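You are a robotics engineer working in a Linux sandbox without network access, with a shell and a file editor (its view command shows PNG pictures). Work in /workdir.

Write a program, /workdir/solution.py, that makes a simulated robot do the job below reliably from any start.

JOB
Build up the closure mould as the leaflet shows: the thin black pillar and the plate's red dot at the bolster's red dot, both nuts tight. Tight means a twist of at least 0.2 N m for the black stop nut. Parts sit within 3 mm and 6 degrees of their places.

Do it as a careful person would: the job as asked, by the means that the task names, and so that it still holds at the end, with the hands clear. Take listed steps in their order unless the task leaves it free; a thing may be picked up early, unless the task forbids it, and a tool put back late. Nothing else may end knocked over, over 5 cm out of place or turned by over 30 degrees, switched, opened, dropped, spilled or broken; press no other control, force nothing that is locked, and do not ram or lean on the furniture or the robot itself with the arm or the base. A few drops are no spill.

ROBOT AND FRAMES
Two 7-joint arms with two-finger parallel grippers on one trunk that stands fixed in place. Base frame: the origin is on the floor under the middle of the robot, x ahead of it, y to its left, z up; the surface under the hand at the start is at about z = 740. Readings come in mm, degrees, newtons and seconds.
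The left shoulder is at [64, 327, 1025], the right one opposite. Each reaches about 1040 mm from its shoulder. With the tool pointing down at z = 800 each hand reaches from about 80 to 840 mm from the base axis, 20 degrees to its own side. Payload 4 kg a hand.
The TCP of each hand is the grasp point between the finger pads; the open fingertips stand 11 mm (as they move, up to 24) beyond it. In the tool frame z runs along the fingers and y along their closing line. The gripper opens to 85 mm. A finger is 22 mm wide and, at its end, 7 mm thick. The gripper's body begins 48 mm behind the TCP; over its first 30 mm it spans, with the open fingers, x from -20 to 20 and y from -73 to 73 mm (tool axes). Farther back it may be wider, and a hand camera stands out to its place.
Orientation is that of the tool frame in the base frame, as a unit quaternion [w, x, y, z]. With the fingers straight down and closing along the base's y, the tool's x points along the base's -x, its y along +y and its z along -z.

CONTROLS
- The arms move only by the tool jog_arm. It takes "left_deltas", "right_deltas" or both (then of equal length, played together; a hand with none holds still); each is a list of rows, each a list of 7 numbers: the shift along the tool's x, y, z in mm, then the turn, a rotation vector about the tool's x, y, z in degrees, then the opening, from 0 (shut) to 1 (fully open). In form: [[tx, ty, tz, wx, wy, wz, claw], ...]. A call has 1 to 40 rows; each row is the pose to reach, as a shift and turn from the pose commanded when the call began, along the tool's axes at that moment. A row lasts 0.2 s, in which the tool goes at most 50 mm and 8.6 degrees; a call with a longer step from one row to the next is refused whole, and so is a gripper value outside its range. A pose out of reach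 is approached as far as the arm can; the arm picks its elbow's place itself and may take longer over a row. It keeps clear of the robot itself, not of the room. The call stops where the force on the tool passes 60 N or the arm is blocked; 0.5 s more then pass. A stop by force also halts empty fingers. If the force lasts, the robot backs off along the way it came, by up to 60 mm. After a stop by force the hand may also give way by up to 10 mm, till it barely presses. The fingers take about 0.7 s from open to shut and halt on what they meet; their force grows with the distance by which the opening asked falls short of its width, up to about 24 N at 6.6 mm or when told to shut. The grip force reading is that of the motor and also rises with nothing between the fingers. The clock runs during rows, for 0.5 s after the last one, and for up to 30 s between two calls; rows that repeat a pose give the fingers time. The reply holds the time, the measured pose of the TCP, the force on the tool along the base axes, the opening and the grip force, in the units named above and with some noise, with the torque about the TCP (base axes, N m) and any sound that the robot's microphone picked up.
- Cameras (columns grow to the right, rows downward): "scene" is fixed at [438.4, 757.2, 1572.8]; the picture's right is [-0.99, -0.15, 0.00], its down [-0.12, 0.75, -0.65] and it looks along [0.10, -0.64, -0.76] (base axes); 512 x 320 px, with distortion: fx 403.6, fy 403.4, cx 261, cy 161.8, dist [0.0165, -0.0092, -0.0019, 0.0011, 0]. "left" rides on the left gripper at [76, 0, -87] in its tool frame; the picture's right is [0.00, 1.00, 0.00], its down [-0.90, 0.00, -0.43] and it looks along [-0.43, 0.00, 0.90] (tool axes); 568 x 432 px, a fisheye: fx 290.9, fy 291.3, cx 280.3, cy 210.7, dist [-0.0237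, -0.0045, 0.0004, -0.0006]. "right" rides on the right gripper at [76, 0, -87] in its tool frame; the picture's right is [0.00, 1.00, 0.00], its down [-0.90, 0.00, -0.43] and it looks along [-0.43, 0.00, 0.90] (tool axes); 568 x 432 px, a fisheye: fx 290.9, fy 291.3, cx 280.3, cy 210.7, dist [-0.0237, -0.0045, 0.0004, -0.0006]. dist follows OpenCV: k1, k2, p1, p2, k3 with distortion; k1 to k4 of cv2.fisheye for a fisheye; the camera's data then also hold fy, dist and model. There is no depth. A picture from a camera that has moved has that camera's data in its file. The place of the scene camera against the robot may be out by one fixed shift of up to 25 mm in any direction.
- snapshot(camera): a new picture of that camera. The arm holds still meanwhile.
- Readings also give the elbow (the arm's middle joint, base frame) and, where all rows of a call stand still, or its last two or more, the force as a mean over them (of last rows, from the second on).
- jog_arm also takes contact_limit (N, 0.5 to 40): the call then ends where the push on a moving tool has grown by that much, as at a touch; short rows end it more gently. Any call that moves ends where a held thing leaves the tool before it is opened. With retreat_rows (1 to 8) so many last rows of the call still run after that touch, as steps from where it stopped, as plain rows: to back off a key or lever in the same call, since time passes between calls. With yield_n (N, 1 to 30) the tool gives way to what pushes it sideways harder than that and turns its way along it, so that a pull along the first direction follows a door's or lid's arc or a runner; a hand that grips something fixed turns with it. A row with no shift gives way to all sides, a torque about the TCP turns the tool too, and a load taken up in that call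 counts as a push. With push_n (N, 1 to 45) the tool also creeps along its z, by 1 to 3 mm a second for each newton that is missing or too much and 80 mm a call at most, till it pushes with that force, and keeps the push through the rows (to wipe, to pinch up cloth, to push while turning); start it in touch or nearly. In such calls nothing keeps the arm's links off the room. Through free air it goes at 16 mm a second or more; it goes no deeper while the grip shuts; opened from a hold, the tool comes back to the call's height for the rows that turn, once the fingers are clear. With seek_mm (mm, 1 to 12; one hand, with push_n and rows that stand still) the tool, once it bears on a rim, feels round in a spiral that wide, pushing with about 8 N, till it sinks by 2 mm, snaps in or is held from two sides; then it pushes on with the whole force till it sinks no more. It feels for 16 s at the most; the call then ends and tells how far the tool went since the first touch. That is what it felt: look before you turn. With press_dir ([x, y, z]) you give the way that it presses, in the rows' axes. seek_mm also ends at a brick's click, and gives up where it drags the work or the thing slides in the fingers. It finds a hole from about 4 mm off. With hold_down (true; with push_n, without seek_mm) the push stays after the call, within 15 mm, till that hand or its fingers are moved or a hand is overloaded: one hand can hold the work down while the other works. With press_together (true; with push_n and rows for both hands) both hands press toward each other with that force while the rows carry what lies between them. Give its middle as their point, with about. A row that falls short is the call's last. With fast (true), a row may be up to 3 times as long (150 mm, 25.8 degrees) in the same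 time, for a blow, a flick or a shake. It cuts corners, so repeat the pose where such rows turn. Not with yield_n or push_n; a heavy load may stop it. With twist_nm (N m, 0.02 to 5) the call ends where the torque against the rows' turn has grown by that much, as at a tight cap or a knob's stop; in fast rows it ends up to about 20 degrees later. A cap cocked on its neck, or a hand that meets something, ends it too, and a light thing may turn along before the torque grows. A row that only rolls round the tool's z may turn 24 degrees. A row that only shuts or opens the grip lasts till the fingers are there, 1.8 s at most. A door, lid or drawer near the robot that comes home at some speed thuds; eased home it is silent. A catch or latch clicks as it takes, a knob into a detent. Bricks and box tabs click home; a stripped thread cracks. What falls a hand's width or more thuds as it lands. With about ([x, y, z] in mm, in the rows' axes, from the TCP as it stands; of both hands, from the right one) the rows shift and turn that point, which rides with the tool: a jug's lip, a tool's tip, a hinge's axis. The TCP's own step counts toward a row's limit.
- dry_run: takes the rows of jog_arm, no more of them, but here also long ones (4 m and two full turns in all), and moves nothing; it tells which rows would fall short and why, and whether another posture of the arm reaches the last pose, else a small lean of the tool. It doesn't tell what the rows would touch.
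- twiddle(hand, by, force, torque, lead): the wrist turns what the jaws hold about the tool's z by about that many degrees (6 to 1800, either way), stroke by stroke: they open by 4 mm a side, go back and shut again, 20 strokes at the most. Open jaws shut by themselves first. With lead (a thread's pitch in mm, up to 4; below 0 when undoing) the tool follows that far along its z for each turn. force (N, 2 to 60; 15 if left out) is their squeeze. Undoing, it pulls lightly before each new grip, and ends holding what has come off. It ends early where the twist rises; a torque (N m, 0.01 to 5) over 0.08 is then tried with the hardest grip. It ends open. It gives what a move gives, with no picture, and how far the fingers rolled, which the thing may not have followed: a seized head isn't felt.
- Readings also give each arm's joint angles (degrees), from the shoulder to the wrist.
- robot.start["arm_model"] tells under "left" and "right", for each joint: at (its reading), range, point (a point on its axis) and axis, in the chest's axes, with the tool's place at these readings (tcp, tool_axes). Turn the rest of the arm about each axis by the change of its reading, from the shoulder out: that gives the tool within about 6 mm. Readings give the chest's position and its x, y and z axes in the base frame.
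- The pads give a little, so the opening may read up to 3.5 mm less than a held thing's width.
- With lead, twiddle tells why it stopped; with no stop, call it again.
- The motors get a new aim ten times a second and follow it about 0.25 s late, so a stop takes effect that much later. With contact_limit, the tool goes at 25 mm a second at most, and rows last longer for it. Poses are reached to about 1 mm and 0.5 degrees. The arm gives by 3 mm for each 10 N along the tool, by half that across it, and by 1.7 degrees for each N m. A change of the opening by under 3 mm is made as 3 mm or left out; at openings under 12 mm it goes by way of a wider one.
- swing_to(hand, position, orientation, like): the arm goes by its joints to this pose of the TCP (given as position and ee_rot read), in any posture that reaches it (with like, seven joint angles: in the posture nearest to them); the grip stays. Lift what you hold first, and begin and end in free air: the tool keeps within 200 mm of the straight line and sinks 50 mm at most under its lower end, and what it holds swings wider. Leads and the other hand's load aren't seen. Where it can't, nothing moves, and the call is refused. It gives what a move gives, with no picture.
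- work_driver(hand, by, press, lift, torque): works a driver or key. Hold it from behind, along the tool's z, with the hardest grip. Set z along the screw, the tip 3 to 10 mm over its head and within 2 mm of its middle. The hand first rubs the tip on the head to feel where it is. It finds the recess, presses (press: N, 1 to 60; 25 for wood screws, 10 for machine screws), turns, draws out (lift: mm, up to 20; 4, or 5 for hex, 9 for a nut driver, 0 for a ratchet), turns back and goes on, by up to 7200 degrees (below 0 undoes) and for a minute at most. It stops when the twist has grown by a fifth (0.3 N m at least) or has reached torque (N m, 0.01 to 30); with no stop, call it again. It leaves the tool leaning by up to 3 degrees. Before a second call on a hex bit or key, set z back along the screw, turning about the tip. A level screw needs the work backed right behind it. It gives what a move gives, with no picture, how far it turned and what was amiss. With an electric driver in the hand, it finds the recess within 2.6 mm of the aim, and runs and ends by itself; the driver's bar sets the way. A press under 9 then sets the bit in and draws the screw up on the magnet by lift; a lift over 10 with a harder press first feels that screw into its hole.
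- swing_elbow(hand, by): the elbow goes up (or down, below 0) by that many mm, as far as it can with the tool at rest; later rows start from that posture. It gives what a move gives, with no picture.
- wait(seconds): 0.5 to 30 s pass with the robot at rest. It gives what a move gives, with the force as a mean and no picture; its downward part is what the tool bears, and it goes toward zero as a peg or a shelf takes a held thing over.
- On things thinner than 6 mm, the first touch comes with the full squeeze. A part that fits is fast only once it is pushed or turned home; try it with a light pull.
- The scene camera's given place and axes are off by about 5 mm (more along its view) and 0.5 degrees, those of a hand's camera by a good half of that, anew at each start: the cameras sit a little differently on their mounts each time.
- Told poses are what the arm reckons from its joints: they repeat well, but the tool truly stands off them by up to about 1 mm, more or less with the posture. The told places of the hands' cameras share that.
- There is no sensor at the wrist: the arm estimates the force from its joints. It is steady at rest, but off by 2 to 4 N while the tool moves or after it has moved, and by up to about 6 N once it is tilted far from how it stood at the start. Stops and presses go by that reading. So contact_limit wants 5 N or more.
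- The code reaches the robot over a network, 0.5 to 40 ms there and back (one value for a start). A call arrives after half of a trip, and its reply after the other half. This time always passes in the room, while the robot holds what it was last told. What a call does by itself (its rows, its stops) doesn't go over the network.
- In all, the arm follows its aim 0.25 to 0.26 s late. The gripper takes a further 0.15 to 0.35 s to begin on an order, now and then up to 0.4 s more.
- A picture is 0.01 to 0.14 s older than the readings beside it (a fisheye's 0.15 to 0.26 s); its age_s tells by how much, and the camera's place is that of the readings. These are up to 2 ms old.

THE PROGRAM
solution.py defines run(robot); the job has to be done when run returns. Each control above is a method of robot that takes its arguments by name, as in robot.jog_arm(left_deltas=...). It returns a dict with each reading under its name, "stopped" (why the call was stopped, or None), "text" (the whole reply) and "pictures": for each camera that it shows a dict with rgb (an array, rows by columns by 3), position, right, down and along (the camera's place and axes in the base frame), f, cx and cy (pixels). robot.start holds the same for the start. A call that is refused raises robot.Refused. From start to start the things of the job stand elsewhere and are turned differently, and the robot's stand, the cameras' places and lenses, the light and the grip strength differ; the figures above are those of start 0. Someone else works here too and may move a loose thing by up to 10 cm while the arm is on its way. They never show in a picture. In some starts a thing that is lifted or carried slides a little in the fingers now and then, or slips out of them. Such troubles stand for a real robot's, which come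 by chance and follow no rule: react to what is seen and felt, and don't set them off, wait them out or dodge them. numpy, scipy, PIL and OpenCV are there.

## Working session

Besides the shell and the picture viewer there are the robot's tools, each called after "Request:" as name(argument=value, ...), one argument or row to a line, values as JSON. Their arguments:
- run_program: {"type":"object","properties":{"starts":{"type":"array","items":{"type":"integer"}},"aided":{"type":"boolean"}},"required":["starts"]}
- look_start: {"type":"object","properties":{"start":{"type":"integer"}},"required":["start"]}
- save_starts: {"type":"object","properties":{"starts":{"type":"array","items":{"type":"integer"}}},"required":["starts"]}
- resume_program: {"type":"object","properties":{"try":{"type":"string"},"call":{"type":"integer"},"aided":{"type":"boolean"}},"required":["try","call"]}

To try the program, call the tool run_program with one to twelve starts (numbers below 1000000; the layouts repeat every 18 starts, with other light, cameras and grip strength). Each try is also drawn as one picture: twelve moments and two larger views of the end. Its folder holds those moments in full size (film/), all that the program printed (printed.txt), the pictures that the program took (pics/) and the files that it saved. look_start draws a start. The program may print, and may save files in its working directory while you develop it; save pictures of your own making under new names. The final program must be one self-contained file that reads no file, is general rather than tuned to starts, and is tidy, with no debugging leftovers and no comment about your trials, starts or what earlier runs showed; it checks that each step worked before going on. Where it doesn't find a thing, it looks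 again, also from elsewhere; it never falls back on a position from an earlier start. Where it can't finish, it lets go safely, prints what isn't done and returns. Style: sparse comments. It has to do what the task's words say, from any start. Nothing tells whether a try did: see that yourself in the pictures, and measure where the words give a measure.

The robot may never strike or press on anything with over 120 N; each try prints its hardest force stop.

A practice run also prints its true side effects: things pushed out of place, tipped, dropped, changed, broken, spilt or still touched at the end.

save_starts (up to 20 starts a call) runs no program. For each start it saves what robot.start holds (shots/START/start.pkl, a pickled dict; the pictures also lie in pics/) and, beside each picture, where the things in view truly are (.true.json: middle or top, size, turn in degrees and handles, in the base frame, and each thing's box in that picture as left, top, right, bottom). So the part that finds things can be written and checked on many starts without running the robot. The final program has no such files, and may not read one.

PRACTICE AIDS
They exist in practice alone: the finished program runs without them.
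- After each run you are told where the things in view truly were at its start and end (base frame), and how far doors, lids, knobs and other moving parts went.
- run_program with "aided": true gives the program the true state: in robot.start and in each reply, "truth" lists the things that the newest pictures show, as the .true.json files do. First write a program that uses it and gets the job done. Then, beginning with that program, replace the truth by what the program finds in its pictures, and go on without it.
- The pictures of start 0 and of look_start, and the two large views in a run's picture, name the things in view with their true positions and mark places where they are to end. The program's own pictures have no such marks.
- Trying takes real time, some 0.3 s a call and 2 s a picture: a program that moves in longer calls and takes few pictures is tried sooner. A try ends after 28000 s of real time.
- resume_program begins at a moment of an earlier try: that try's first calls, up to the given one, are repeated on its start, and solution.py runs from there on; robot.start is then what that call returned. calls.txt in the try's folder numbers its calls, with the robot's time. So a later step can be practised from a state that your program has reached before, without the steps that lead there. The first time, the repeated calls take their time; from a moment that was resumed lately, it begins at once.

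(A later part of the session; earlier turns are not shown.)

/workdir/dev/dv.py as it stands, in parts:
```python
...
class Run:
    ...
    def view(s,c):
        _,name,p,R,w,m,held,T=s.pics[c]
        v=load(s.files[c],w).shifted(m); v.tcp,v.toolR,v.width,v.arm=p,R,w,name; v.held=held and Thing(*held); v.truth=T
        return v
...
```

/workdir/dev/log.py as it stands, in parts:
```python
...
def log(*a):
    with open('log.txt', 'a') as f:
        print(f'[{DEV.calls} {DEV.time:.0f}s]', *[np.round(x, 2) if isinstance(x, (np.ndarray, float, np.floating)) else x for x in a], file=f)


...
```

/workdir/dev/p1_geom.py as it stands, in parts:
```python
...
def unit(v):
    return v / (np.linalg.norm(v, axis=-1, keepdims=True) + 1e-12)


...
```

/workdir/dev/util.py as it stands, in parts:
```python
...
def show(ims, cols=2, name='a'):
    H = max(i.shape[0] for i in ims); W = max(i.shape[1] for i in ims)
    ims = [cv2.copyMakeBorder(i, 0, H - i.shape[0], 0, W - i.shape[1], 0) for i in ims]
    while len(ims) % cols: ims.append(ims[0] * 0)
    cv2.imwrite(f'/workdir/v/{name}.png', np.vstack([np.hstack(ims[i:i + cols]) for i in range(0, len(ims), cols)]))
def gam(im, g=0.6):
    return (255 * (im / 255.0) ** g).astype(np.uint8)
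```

```bash
cd /workdir; cat > dev/ev.sh <<'E'
#!/bin/bash
# events of a run, briefly
for r in "$@"; do echo "== $r"; grep -E 'DROPPED|ASTRAY|FOUND|SLID|NUT|twiddled|off the route|searched|short by (wiggle|seek)|refused' /workdir/runs/$r/log.txt | cut -c1-${W:-150}; done
E
chmod +x dev/ev.sh; dev/ev.sh 011_start11 011_start16 011_start9; dev/ev.sh 011_start2 | head -8
```

```text
== 011_start11
[44 125s] DROPPED core [531.09 236.06 906.66]
[45 126s] ASTRAY the core slipped out of the fingers
[53 138s]   FOUND core [492.22 313.68 752.66] 93.0 true err [ 1.2 -1.3 -0.3]
[65 167s]   short by wiggle -0.36
[80 194s]   short by wiggle -3.89
[113 263s] ASTRAY the fingers did not close on the core
[121 278s]   FOUND core [500.45 311.86 752.49] 93.0 true err [ 2.4 -0.1 -0.5]
[160 374s]   short by wiggle -0.59
[211 466s]   in hand thin pillar [ 1.01 -0.08 -0.05] [-0.05 -0.23  0.  ] 0.49 [ 2.99 -0.14 -2.11] [-0.16 -0.26  0.  ] 0.62 SLID true err [-1.6  1.7 -2
[213 467s]   in hand thin pillar [ 0.11  0.14 -0.5 ] [-0.07 -0.08 -0.  ] 0.64 [ 1.12  0.14 -1.53] [-0.06 -0.19 -0.  ] 0.72 SLID true err [-2.6  2.2 -3
[219 477s]   short by wiggle 20.51
[220 489s]   short by seek -4.76
[245 539s]   in hand spring [ 0.98  0.93 -0.27] [ 0.04 -0.15 -0.  ] 0.63 [ 1.65  0.95 -1.33] [ 0.03 -1.99 -0.  ] 0.74 SLID true err [ 0.1 -2.  -2.5]
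[247 541s]   in hand spring [-0.16  0.17  0.14] [ 0.01 -0.07 -0.  ] 0.73 [-0.54  0.26  0.73] [-0.01 -0.93 -0.  ] 0.83 SLID true err [ 0.6 -1.4 -1.9]
[264 570s]   in hand spring [0.4  0.38 0.54] [0.02 0.01 0.  ] 0.19 [-0.17  0.72  1.34] [0.04 3.01 0.01] 0.36 SLID true err [-0.4 -0.2  0.3]
[266 572s]   in hand spring [ 0.11  0.31 -0.42] [ 0.02 -0.06 -0.  ] 0.38 [ 0.58  0.53 -1.12] [ 0.02 -4.22 -0.01] 0.55 SLID true err [-1.4  0.3 -0.1]
[310 653s] DROPPED ring [ 613.66 -269.8   873.01]
[311 655s] ASTRAY the ring slipped out of the fingers
[319 669s]   FOUND ring [ 619.28 -267.14  748.17] 0.0 true err [1.3 0.9 0.2]
[355 742s]   in hand ring [0.21 0.96 0.07] [ 0.02 -0.2  -0.  ] 0.53 [0.21 1.04 0.04] [ 0.   -0.55 -0.  ] 0.61 SLID true err [-0.5 -0.6  0.3]
[384 805s] DROPPED nut [413.61  59.66 795.66]
[385 806s] ASTRAY the nut slipped out of the fingers
[394 827s]   FOUND nut [382.32  54.17 750.02] 73.74 true err 
[396 849s]   off the route None
[425 917s] NUT off 3.5 touch [-0.07 -0.42  6.69] [ 1.  -0.2  2.2]
[426 921s] NUT   stroke [4.23 0.88 5.09] [ 6.9 -1.1  4.4] [0.15, 0.12, 0.04] None
[427 923s] NUT   pull True [4.23 0.88 5.09] [ 9.2 -2.9 -4.6]
[431 930s] NUT off 2.5 touch [2.13 0.88 5.49] [1.1 0.5 0.8]
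[432 935s] NUT   stroke [3.63 0.58 4.99] [2.3 0.5 4.1] [-0.03, -0.2, 0.09] None
[433 937s] NUT   pull True [3.63 0.68 4.99] [ 6.  -1.9 -4.4]
[438 944s] NUT off 1.5 touch [0.63 0.98 5.59] [ 19.   -4.5 -26.3]
[439 948s] NUT   stroke [2.73 0.88 4.69] [10.4  4.2  4.7] [0.14, 0.2, 0.04] None
[440 951s] NUT   pull True [2.73 0.88 4.69] [12.8  2.1 -4.3]
[445 958s] NUT off 0.0 touch [-0.57  0.88  5.59] [ 16.9   0.1 -26.2]
[446 962s] NUT   stroke [1.13 0.88 4.79] [7.7 6.5 3.6] [0.49, -0.09, 0.07] None
[447 964s] NUT   pull True [1.13 0.88 4.79] [10.3  4.4 -5.3]
== 011_start16
[61 157s]   short by wiggle 0.35
[94 221s] DROPPED core [843.29 125.49 820.37]
[95 223s] ASTRAY the core slipped out of the fingers
[103 232s]   FOUND core [842.65 124.6  776.17] 0.0 true err [-1.4  0.6  0.2]
[111 253s]   in hand core [-0.52  0.13 -0.08] [-0.05  0.36  0.22] 0.4 [-1.46  0.4   4.99] [-0.16 -0.96  1.17] 0.68 SLID true err [ 0.2 -0.3  4.6]
[117 263s]   short by wiggle 4.36
[119 281s]   short by seek 4.14
[126 292s]   short by wiggle 17.64
[128 311s]   short by seek 15.61
[136 322s]   short by wiggle 16.49
[138 341s]   short by seek 14.61
[139 343s] ASTRAY the core does not go in
[141 347s]   in hand core [-1.84 -0.35  0.86] [ 0.05 -0.78  0.43] 0.48 [ 5.51 -0.23  2.47] [  0.03 -13.23   1.95] 0.73 SLID true err [ 1.7 -1.4  1.3]
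[157 384s]   FOUND core [ 465.66 -257.8   776.24] 0.0 true err [-1.3  1.2  0.2]
[165 406s]   in hand core [ 0.31 -0.53  0.06] [ 0.12 -0.05 -0.08] 0.61 [ 0.39 -0.49  0.01] [ 0.17 -0.13 -0.12] 0.7 SLID true err [-1.7  0.6  0.4]
[220 508s]   in hand thin pillar [ 0.74 -0.14 -0.14] [-0.07 -0.28  0.  ] 0.39 [ 3.15 -0.24 -2.93] [ 0.02  0.04 -0.  ] 0.58 SLID true err [-3.4  2.7 -2
[222 510s]   in hand thin pillar [-0.06  0.4  -0.35] [ 0.1  -0.08  0.  ] 0.54 [ 0.22  0.38 -0.93] [ 0.09  0.27 -0.  ] 0.64 SLID true err [-3.4  1.9 -3
[228 520s]   short by wiggle -0.87
[240 547s] ASTRAY the thin pillar does not show in its place
[249 567s]   FOUND thin pillar [480.33 -51.16 746.72] 89.8 true err [-0.7  0.8 -0.3]
[281 641s] DROPPED thin pillar [511.46 115.06 856.37]
[282 643s] ASTRAY the thin pillar slipped out of the fingers
[290 656s]   FOUND thin pillar [479.13 237.57 746.94] 89.67 true err [-0.9  0.6 -0.1]
[325 734s]   in hand spring [-1.45 -0.09 -1.42] [-0.01  0.05 -0.  ] 0.43 [ 0.47  0.17 -6.47] [-0.04 -1.82  0.  ] 0.68 SLID true err [-1.5  1.4 -1.3]
[342 764s]   in hand spring [ 0.28 -0.73 -0.36] [-0.04 -0.3   0.  ] 0.51 [ 1.41 -0.53 -1.58] [ 0.01 -0.46  0.  ] 0.64 SLID true err [-2.4 -1.2 -2.5]
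[383 846s] DROPPED plate [ 648.37 -388.76  930.95]
[384 848s] ASTRAY the plate slipped out of the fingers
[418 918s]   short by wiggle 4.94
[420 936s]   short by seek 3.54
[435 960s] DROPPED ring [456.45 -34.11 785.22]
[436 962s] ASTRAY the ring slipped out of the fingers
[445 983s]   FOUND ring [450.78 -17.12 747.96] 0.0 true err [-1.2  0.9 -0. ]
[493 1090s]   in hand nut [ 1.9  -0.03 -0.96] [0.03 0.3  0.  ] 0.62 [ 0.84 -0.06 -1.67] [0.01 5.39 0.  ] 0.83 SLID true err 
[511 1120s] NUT off 3.5 touch [0.07 0.27 7.62] [-0.9 -0.9  3.4]
[512 1124s] NUT   stroke [-0.23  0.67  7.42] [-0.1  0.6  3.6] [0.1, -0.04, 0.05] None
[513 1126s] NUT   pull True [ 0.07 -0.33 12.32] [-0.7  1.7  0.4]
[514 1126s]   in hand nut [ 0.48  1.42 -0.13] [ 0.12  0.39 -0.  ] 0.66 [ 0.77  1.46 -0.59] [ 0.05  1.35 -0.  ] 0.75 SLID true err 
[516 1132s] NUT off 2.5 touch [ 0.17 -0.53  7.92] [-1.6 -0.4  1.8]
[517 1136s] NUT   stroke [0.67 0.37 7.72] [-0.9 -0.7  5.8] [0.12, -0.02, 0.08] None
[518 1138s] NUT   pull True [-0.13 -0.23 12.12] [0.6 1.1 1.9]
[523 1146s] NUT off 1.5 touch [0.67 1.67 7.12] [-1.1  0.3  0.7]
[524 1150s] NUT   stroke [1.57 2.77 6.62] [0.2 2.  3.7] [0.23, -0.29, 0.11] None
[525 1152s] NUT   pull True [1.57 2.87 6.62] [ 2.4  3.4 -3.1]
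[530 1162s] NUT off 0.0 touch [-0.23 -0.33  8.62] [-1.2  0.8  1.6]
[531 1166s] NUT   stroke [1.67 2.07 8.02] [3.1 2.7 6. ] [0.05, -0.3, 0.14] None
[532 1168s] NUT   pull True [1.67 2.17 8.02] [ 5.8  4.7 -2.8]
== 011_start9
[121 245s] DROPPED pillar [482.16 660.98 836.49]
[122 247s] ASTRAY the pillar slipped out of the fingers
[153 304s]   in hand thin pillar [ 0.51  0.57 -0.51] [-0.01 -0.53 -0.  ] 0.41 [ 2.75  0.55 -1.93] [-0.15 -2.06  0.  ] 0.51 SLID true err [-3.7 -2.4 -2
[158 311s]   short by wiggle -3.29
[208 406s]   in hand spring [0.89 0.28 0.39] [ 0.02 -0.12  0.  ] 0.38 [ 1.53  0.53 -1.24] [ 0.03 -0.36  0.  ] 0.48 SLID true err [-0.7 -2.3 -2.1]
[224 435s]   off the route stopped in row 7 (left hand): the arm was blocked; the commanded pose is now the measured one
[228 446s]   in hand plate [-3.74  0.69  0.34] [0.29 2.41 1.22] 0.18 [-1.55  1.17 -1.15] [ 0.3  12.7   1.26] 0.45 SLID true err 
[247 483s]   short by wiggle 5.19
[249 501s]   short by seek 4.09
[293 578s]   in hand ring [0.91 0.51 0.34] [ 0.01 -0.08  0.  ] 0.42 [ 1.35  0.66 -0.98] [ 0.    1.73 -0.  ] 0.52 SLID true err [-0.3 -1.5 -0.3]
[319 624s] DROPPED ring [816.32  68.57 783.28]
[320 626s] ASTRAY the ring slipped out of the fingers
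[329 645s]   FOUND ring [812.73  62.13 748.  ] 0.0 true err [-0.3 -0.9 -0. ]
[392 774s] NUT off 3.5 touch [0.08 0.22 6.55] [-0.6  1.2 -0.1]
[393 778s] NUT   stroke [0.88 0.02 6.45] [-0.6  0.1  6.7] [-0.02, -0.01, 0.18] None
[394 780s] NUT   pull True [0.18 0.02 9.35] [-1.   0.8 -1.1]
[397 787s] NUT off 2.5 touch [-0.02  0.32  6.35] [0.6 0.4 1.3]
[398 791s] NUT   stroke [1.38 0.02 6.45] [ 0.2 -0.3  4.3] [0.02, 0.1, 0.22] None
[399 793s] NUT   pull True [-0.02  0.02  8.85] [-1.2  0.3 -0.4]
[402 800s] NUT off 1.5 touch [-2.12  1.12  5.95] [0.7 0.4 0. ]
[403 804s] NUT   stroke [-1.92  1.22  5.75] [-0.9  0.3  5.4] [0.0, 0.33, 0.04] None
[404 806s] NUT   pull True [-1.92  1.22  5.85] [ 2.7  0.9 -9.4]
[405 806s]   in hand nut [ 0.09 -0.1  -0.42] [ 0.02  0.27 -0.  ] 0.49 [ 0.12 -0.12 -0.6 ] [-0.01  1.48 -0.  ] 0.61 SLID true err 
[409 814s] NUT off 0.0 touch [-1.12  0.92 12.35] [-1.9  2.3 -6.1]
[410 818s] NUT   stroke [-0.32  1.32 11.65] [-4.8 -0.4  3.4] [0.4, -0.17, -0.03] None
[411 820s] NUT   pull True [-0.42  1.32 11.65] [ 0.9  2.4 -1.8]
[412 820s]   in hand nut [-1.75  0.04 -0.98] [ 0.01  0.06 -0.  ] 0.33 [-0.45 -0.1  -5.33] [ 0.01  2.77 -0.  ] 0.47 SLID true err 
== 011_start2
[59 142s] DROPPED core [705.47  33.93 905.8 ]
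[60 143s] ASTRAY the core slipped out of the fingers
[108 261s]   FOUND core [873.9  306.49 752.69] 93.0 true err [-1.1 -0.5 -0.3]
[119 290s]   short by wiggle -1.94
[135 314s] ASTRAY there is no way to take the core to its place
[143 326s]   FOUND core [873.75 305.6  752.77] 93.0 true err [-1.2 -1.4 -0.2]
[143 326s] ASTRAY there is no way to take the core to its place
```

```bash
cd /workdir/dev; cat > t28.py <<'E'
from dv import *
import sys
NAMES = {'mould core': 'core', 'guide pillar': 'pillar', 'thin black pillar': 'thin pillar', 'die spring': 'spring', 'stripper ring': 'ring','stripper plate':'plate'}
def tl(T): return T['things'] if isinstance(T,dict) else T
def hand_cases(runs):
    for name in runs:
        r=Run(name)
        for c,tag,ts in r.notes:
            if tag!='hand' or c not in r.pics: continue
            load,seen=ts; _,arm,p,R,w,m,held,T=r.pics[c]
            C=[t for t in tl(T) if NAMES.get(t['name'])==load.kind]
            t=min(C,key=lambda t:np.linalg.norm(t['centre']-load.middle)) if C else None
            if t and np.linalg.norm(t['centre']-load.middle)>40: t=None
            axes=np.column_stack([unit(np.cross(R[:,1],load.R[:,2])),R[:,1],load.R[:,2]])
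            yield r,name,c,load,seen,t,axes
if __name__=='__main__':
    for r,name,c,load,seen,t,axes in hand_cases(sys.argv[1:]):
        if t is None: continue
        d=(np.array(t['centre'])-[1,0,0]-load.middle)@axes
        if np.abs(d).max()>2.6 or abs(t['tilt']-load.tilt)>2.5: print(name,c,load.kind,'true-believed',np.round(d,1),'tilt',t['tilt'],'believed',round(load.tilt,1),'seen-believed',np.round((seen.middle-load.middle)@axes,1),round(seen.tilt,1))
E
python t28.py 007_start5 008_start2 008_start3 008_start5 009_start0 009_start1/ 009_start7 009_start10 011_start11 011_start16 011_start9 011_start2 2>&1 | tail -40; sed -n '/\[42[4-7] /p' ../runs/011_start11/log.txt | cut -c1-220;  sed -n '/\[22[1-8] /p' ../runs/011_start9/log.txt | cut -c1-220
```

```text
009_start0 44 core true-believed [  1.5  -1.1 -21.5] tilt 0 believed 0.0 seen-believed [-0.2  0.6 -0.4] 0.3
Traceback (most recent call last):
  File "/workdir/dev/t28.py", line 17, in <module>
    for r,name,c,load,seen,t,axes in hand_cases(sys.argv[1:]):
                                     ~~~~~~~~~~^^^^^^^^^^^^^^
  File "/workdir/dev/t28.py", line 7, in hand_cases
    r=Run(name)
  File "/workdir/dev/dv.py", line 30, in __init__
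    s.d=rundir(r); s.pics={p[0]:p for p in unpickle(s.d+'/pictures.pkl')}
                                           ~~~~~~~~^^^^^^^^^^^^^^^^^^^^^
  File "/workdir/dev/dv.py", line 24, in unpickle
    with open(f,'rb') as h:
         ~~~~^^^^^^^^
NotADirectoryError: [Errno 20] Not a directory: '/workdir/runs/009_start1/calls.txt/pictures.pkl'
[424 915s]     mv l 2  to [536.6  -0.7 883.8] err [-0.2 -0.6 -0.3] [-0.1  0.1 -0.1] F [2.3 0.4 0.4] w 28.1 q [ 45  45  20  71 -16  67   6] 
[425 917s]     mv l 7 {'contact_limit': 6} to [536.6  -0.7 871.8] err [-0.1 -0.4  5.7] [-0.1  0.1 -0.1] F [ 1.  -0.2  2.2] w 28.1 q [ 45  46  20  71 -16  66   6] stopped in row 6 (left hand): the force on the tool change
[425 917s] NUT off 3.5 touch [-0.07 -0.42  6.69] [ 1.  -0.2  2.2]
[426 921s]     mv l 17 {'push_n': 5} to [536.5  -1.1 877.5] err [ 4.3  1.3 -1.6] [-0.1 -0.8  0. ] F [ 6.9 -1.1  4.4] w 28.1 q [ 26  46 -16  71  14  64 122] 
[426 921s] NUT   stroke [4.23 0.88 5.09] [ 6.9 -1.1  4.4] [0.15, 0.12, 0.04] None
[427 923s]     mv l 8 {'contact_limit': 12} to [540.8   0.2 881.9] err [ 0.  0. -6.] [-0. -0. -0.] F [ 9.2 -2.9 -4.6] w 28.1 q [ 26  46 -16  71  14  64 122] 
[427 923s] NUT   pull True [4.23 0.88 5.09] [ 9.2 -2.9 -4.6]
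[221 429s]     mv l 10 {'contact_limit': 9} to [977.3 279.4 784.1] err [ 0.3 -0.6  0.1] [ 0.1 -0.3  0.1] F [-1.3 -2.   0.8] w 40.4 q [  8  77   8  34  10  25 -24] 
[222 430s]     mv l 2  to [977.4 279.2 784.2] err [ 0.2 -0.1  0.2] [ 0.2 -0.2 -0. ] F [-1.1 -1.6  1.4] w 19.6 q [  8  77   8  34  10  25 -24] 
[223 432s]     mv l 6  to [977.5 279.2 834.2] err [-10.7   1.5 -49.2] [-0.1  2.7  0.1] F [-1.2  0.5 -1.5] w 19.6 q [  8  76   6  34   9  29 -22] stopped in row 6 (left hand): the arm was blocked; the commanded pose is no
[223 432s]   route [170.    70.     1.27  51.92]
[224 435s]     mv l 40  to [308.5 915.9 904.8] err [ 633.6 -634.6 -106.6] [ 0.2 12.  -7.7] F [-1.1 -0.6 -3.1] w 19.6 q [  7  77   5  24   8  47 -17] stopped in row 7 (left hand): the arm was blocked; the commanded pose i
[224 435s]   off the route stopped in row 7 (left hand): the arm was blocked; the commanded pose is now the measured one
[225 437s]     mv l 12  to [ 942.1  281.3 1000. ] err [ -22.2    3.3 -190.5] [1.  7.9 0. ] F [ 0.9  0.5 -3.7] w 19.6 q [  6  84   5   2   5  70 -13] stopped in row 8 (left hand): the arm was blocked; the commanded pose i
[226 442s]   route [ 0.    0.    0.57 94.  ]
[227 446s]     mv l 16  to [308.5 915.9 829.6] err [ 0.1 -0.9 -0.7] [-0.1  0.2  0.2] F [-0.5  0.2 -2.7] w 19.6 q [-108   59  -40   88  -21   27   92] 
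[228 446s]   in hand plate [-3.74  0.69  0.34] [0.29 2.41 1.22] 0.18 [-1.55  1.17 -1.15] [ 0.3  12.7   1.26] 0.45 SLID true err 
[228 446s]   route [25.    0.    0.36 46.15]
```

```bash
cd /workdir/dev; sed -i "s#def rundir(r): return .*#def rundir(r): return f'/workdir/runs/{r}' if os.path.isdir(f'/workdir/runs/{r}') else sorted(glob.glob(f'/workdir/runs/{r}*'))[0]#" dv.py
python t28.py 007_start5 008_start2 008_start3 008_start5 009_start0 009_start1 009_start7 009_start10 011_start11 011_start16 011_start9 011_start2 2>&1 | tail -40; sed -n '/\[2\(1[6-9]\|20\|3[0-9]\) /p' ../runs/011_start9/log.txt | cut -c1-200; ls ../runs/011_start9/film; grep -h -A14 'MOVE plate' ../runs/011_start11/log.txt | cut -c1-150 | tail -7
python - <<'E'
from dv import *
r=Run('011_start9'); show([gam(r.view(c).rgb[...,::-1],.8) for c in (219,228)] if 219 in r.pics else [gam(r.view(c).rgb[...,::-1],.8) for c in r.pics if 215<c<229])
E
```

```text
009_start0 44 core true-believed [  1.5  -1.1 -21.5] tilt 0 believed 0.0 seen-believed [-0.2  0.6 -0.4] 0.3
011_start11 215 thin pillar true-believed [-2.6  0.5  3.7] tilt 1 believed 0.3 seen-believed [ 0.1  0.2 -0.1] 0.3
011_start11 247 spring true-believed [-0.4 -1.9  2.7] tilt 2 believed 0.5 seen-believed [-0.5  0.3  0.7] 1.3
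011_start11 249 spring true-believed [-0.4 -1.7  1. ] tilt 3 believed 0.1 seen-believed [0.1 0.3 0.2] 0.1
011_start11 266 spring true-believed [ 0.1  0.5 -1. ] tilt 3 believed 0.2 seen-believed [ 0.6  0.5 -1.1] 4.3
011_start16 113 core true-believed [ 0.1  0.6 -4.8] tilt 1 believed 0.1 seen-believed [ 0.4 -0.   0.1] 0.2
011_start16 122 core true-believed [ 1.9  1.4 -4.5] tilt 6 believed 0.2 seen-believed [-2.3  0.6 -0.9] 0.4
011_start16 131 core true-believed [ 3.9  0.6 -0.8] tilt 9 believed 0.5 seen-believed [-1.8 -0.7  1.6] 1.4
011_start16 141 core true-believed [ 8.5 -0.   1.1] tilt 20 believed 0.4 seen-believed [ 5.5 -0.2  2.5] 13.6
011_start16 143 core true-believed [ 2.6  0.6 -2.4] tilt 6 believed 0.4 seen-believed [0.5 0.3 0.2] 0.8
011_start16 222 thin pillar true-believed [-2.9  0.8  2.3] tilt 0 believed 0.1 seen-believed [ 0.2  0.4 -0.9] 0.4
011_start16 224 thin pillar true-believed [-3.8  0.1  3.3] tilt 1 believed 0.2 seen-believed [ 0.4 -0.2  0.4] 0.2
011_start16 269 thin pillar true-believed [ 0.6 -0.9 -1.4] tilt 180 believed 0.2 seen-believed [ 0.7 -0.3 -0.6] 0.2
011_start16 325 spring true-believed [-0.9  0.8 -5.2] tilt 2 believed 0.2 seen-believed [ 0.5  0.2 -6.5] 1.6
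011_start16 327 spring true-believed [-1.7  0.5  1.3] tilt 3 believed 0.4 seen-believed [0.1 0.2 0. ] 0.4
011_start16 423 ring true-believed [-0.1  0.4 -3.8] tilt 0 believed 0.3 seen-believed [-1.1 -0.  -2. ] 1.0
011_start9 155 thin pillar true-believed [-2.7 -0.6  2.5] tilt 2 believed 0.3 seen-believed [ 0.1  0.5 -0.2] 0.3
[216 423s]     mv l 13  to [952.  276.3 857.9] err [-0.4  0.6 -1.4] [0.1 0.3 0.1] F [-0.5  0.   1. ] w 50.4 q [  9  67   8  44  10  26 -23] 
[217 423s]   seen plate [-0.46 -0.1  -0.04] 0.81 true err 
[218 424s]     mv l 5  to [977.3 279.4 827.9] err [-0.5  0.5 -1.4] [ 0.2  0.4 -0. ] F [-2.2 -0.2  2.1] w 40.0 q [  8  74   6  33  10  30 -22] 
[219 425s]     mv l 2  to [977.3 279.4 827.9] err [ 0.2  0.3 -1. ] [ 0.2  0.4 -0. ] F [-0.3  0.   0.8] w 40.0 q [  8  74   6  33  10  30 -22] 
[220 426s]     mv l 2  to [977.3 279.4 827.9] err [ 0.3  0.2 -0.1] [ 0.1 -0.3 -0.1] F [-1.6 -0.5 -0.5] w 40.4 q [  8  74   7  34  10  29 -22] 
[230 448s]   in hand plate [ 0.13 -0.25  0.91] [-0.23 -0.21  0.02] 0.52 [ 0.12 -0.18  1.29] [-0.29 -0.47  0.11] 0.52  true err 
[231 450s]     mv l 8 {'contact_limit': 9} to [312.2 918.  797.6] err [ 0.2 -0.7 -0.5] [0.1 0.1 0.1] F [-0.2  1.3 -2.2] w 19.6 q [-95  56 -27  82 -15  33  80] 
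[232 453s]     mv l 15 {'contact_limit': 5} to [312.2 918.  779.6] err [-0.2 -0.3  6.5] [ 0.   0.  -0.1] F [-0.5 -0.2 -1.1] w 19.6 q [-96  57 -27  82 -15  32  81] stopped in row 13 (left hand): the fo
[232 453s]   set down [-0.19 -0.33 -0.45]
[233 455s]     mv l 2  to [312.  917.7 786.1] err [0.  0.1 0.1] [0.1 0.  0. ] F [-1.1 -0.3  2.6] w 27.2 q [-96  57 -27  82 -15  32  81] 
[234 456s]     mv l 6  to [312.  917.7 841.1] err [ 0.  -0.  -0.1] [-0. -0. -0.] F [-2.5 -1.3 -0.4] w 27.2 q [-95  52 -27  81 -15  38  78] 
[234 456s] MOVE plate left [317.07 918.03 761.5 ] tilt 0.0 to [615.42 430.51 816.69] 0.0 cost 0.22 final True pick 44.86 [0. 0. 0.] put 44.86 [0. 0. 0.]
[234 456s]   route [ 0.    0.    0.   37.97]
[235 460s]     mv l 11  to [317.1 918.  858. ] err [ 0.2 -0.  -0.4] [-0.2 -0.1 -0.1] F [-0.7  0.   0.3] w 50.4 q [-64  55   6  54  -5  72  24] 
[236 460s]   seen plate [ 0.55  0.25 -0.22] 0.8 true err 
[237 461s]     mv l 4  to [317.6 918.3 828. ] err [-0.2 -0.3  0. ] [-0.2 -0.1 -0.1] F [ 0.4 -0.5  0.6] w 39.3 q [-64  57   6  56  -5  68  25] 
[238 464s]     mv l 10 {'contact_limit': 9} to [317.6 918.3 786. ] err [ 0.1 -0.1  0.1] [-0.2 -0.1 -0.1] F [ 0.9 -0.7 -0.6] w 39.3 q [-64  60   6  58  -6  63  25] 
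[239 465s]     mv l 2  to [317.6 918.3 786. ] err [-0.2  0.1  0.4] [-0.1 -0.1 -0.1] F [1.1 0.  0.2] w 20.0 q [-64  59   6  58  -6  63  25] 
00_0s.png
01_30s.png
02_63s.png
03_118s.png
04_150s.png
05_196s.png
06_250s.png
07_315s.png
08_396s.png
09_555s.png
10_689s.png
11_830s.png
[293 620s]     mv r 2  to [ 708.6 -429.4  785.8] err [-0.  -0.1  0. ] [ 0.   0.  -0.2] F [ 1.3  0.7 -1.2] w 20.1 q [  4  64  35  54 -33  70 -15] 
[294 622s]     mv r 6  to [ 708.6 -429.4  835.8] err [ 0.2 -0.3  0.2] [ 0.   0.  -0.2] F [ 2.5 -0.8 -5.8] w 20.1 q [  4  61  36  51 -32  76 -17] 
[294 622s]   route [120.     0.     0.5   73.76]
[295 628s]     mv r 27  to [540.6 -80.6 919.9] err [-1.  -1.4  1.2] [ 0.2 -0.  -0.2] F [ 0.1 -0.7 -6.7] w 20.1 q [33 37 10 78 -7 66 68] 
[296 628s]   in hand plate [ 1.    0.54 -0.13] [ 0.21  0.22 -0.28] 0.46 [0.22 0.56 0.35] [ 0.01  0.1  -0.15] 0.42  true err 
[296 628s]   mould [0. 0. 0.] 0.0 0.0
[297 629s]     mv r 3  to [540.2 -79.5 901.1] err [-0.4 -0.6  0.2] [-0.   0.2  0.2] F [ 0.9 -1.7 -4.9] w 20.1 q [33 39 10 79 -7 64 68] 
```

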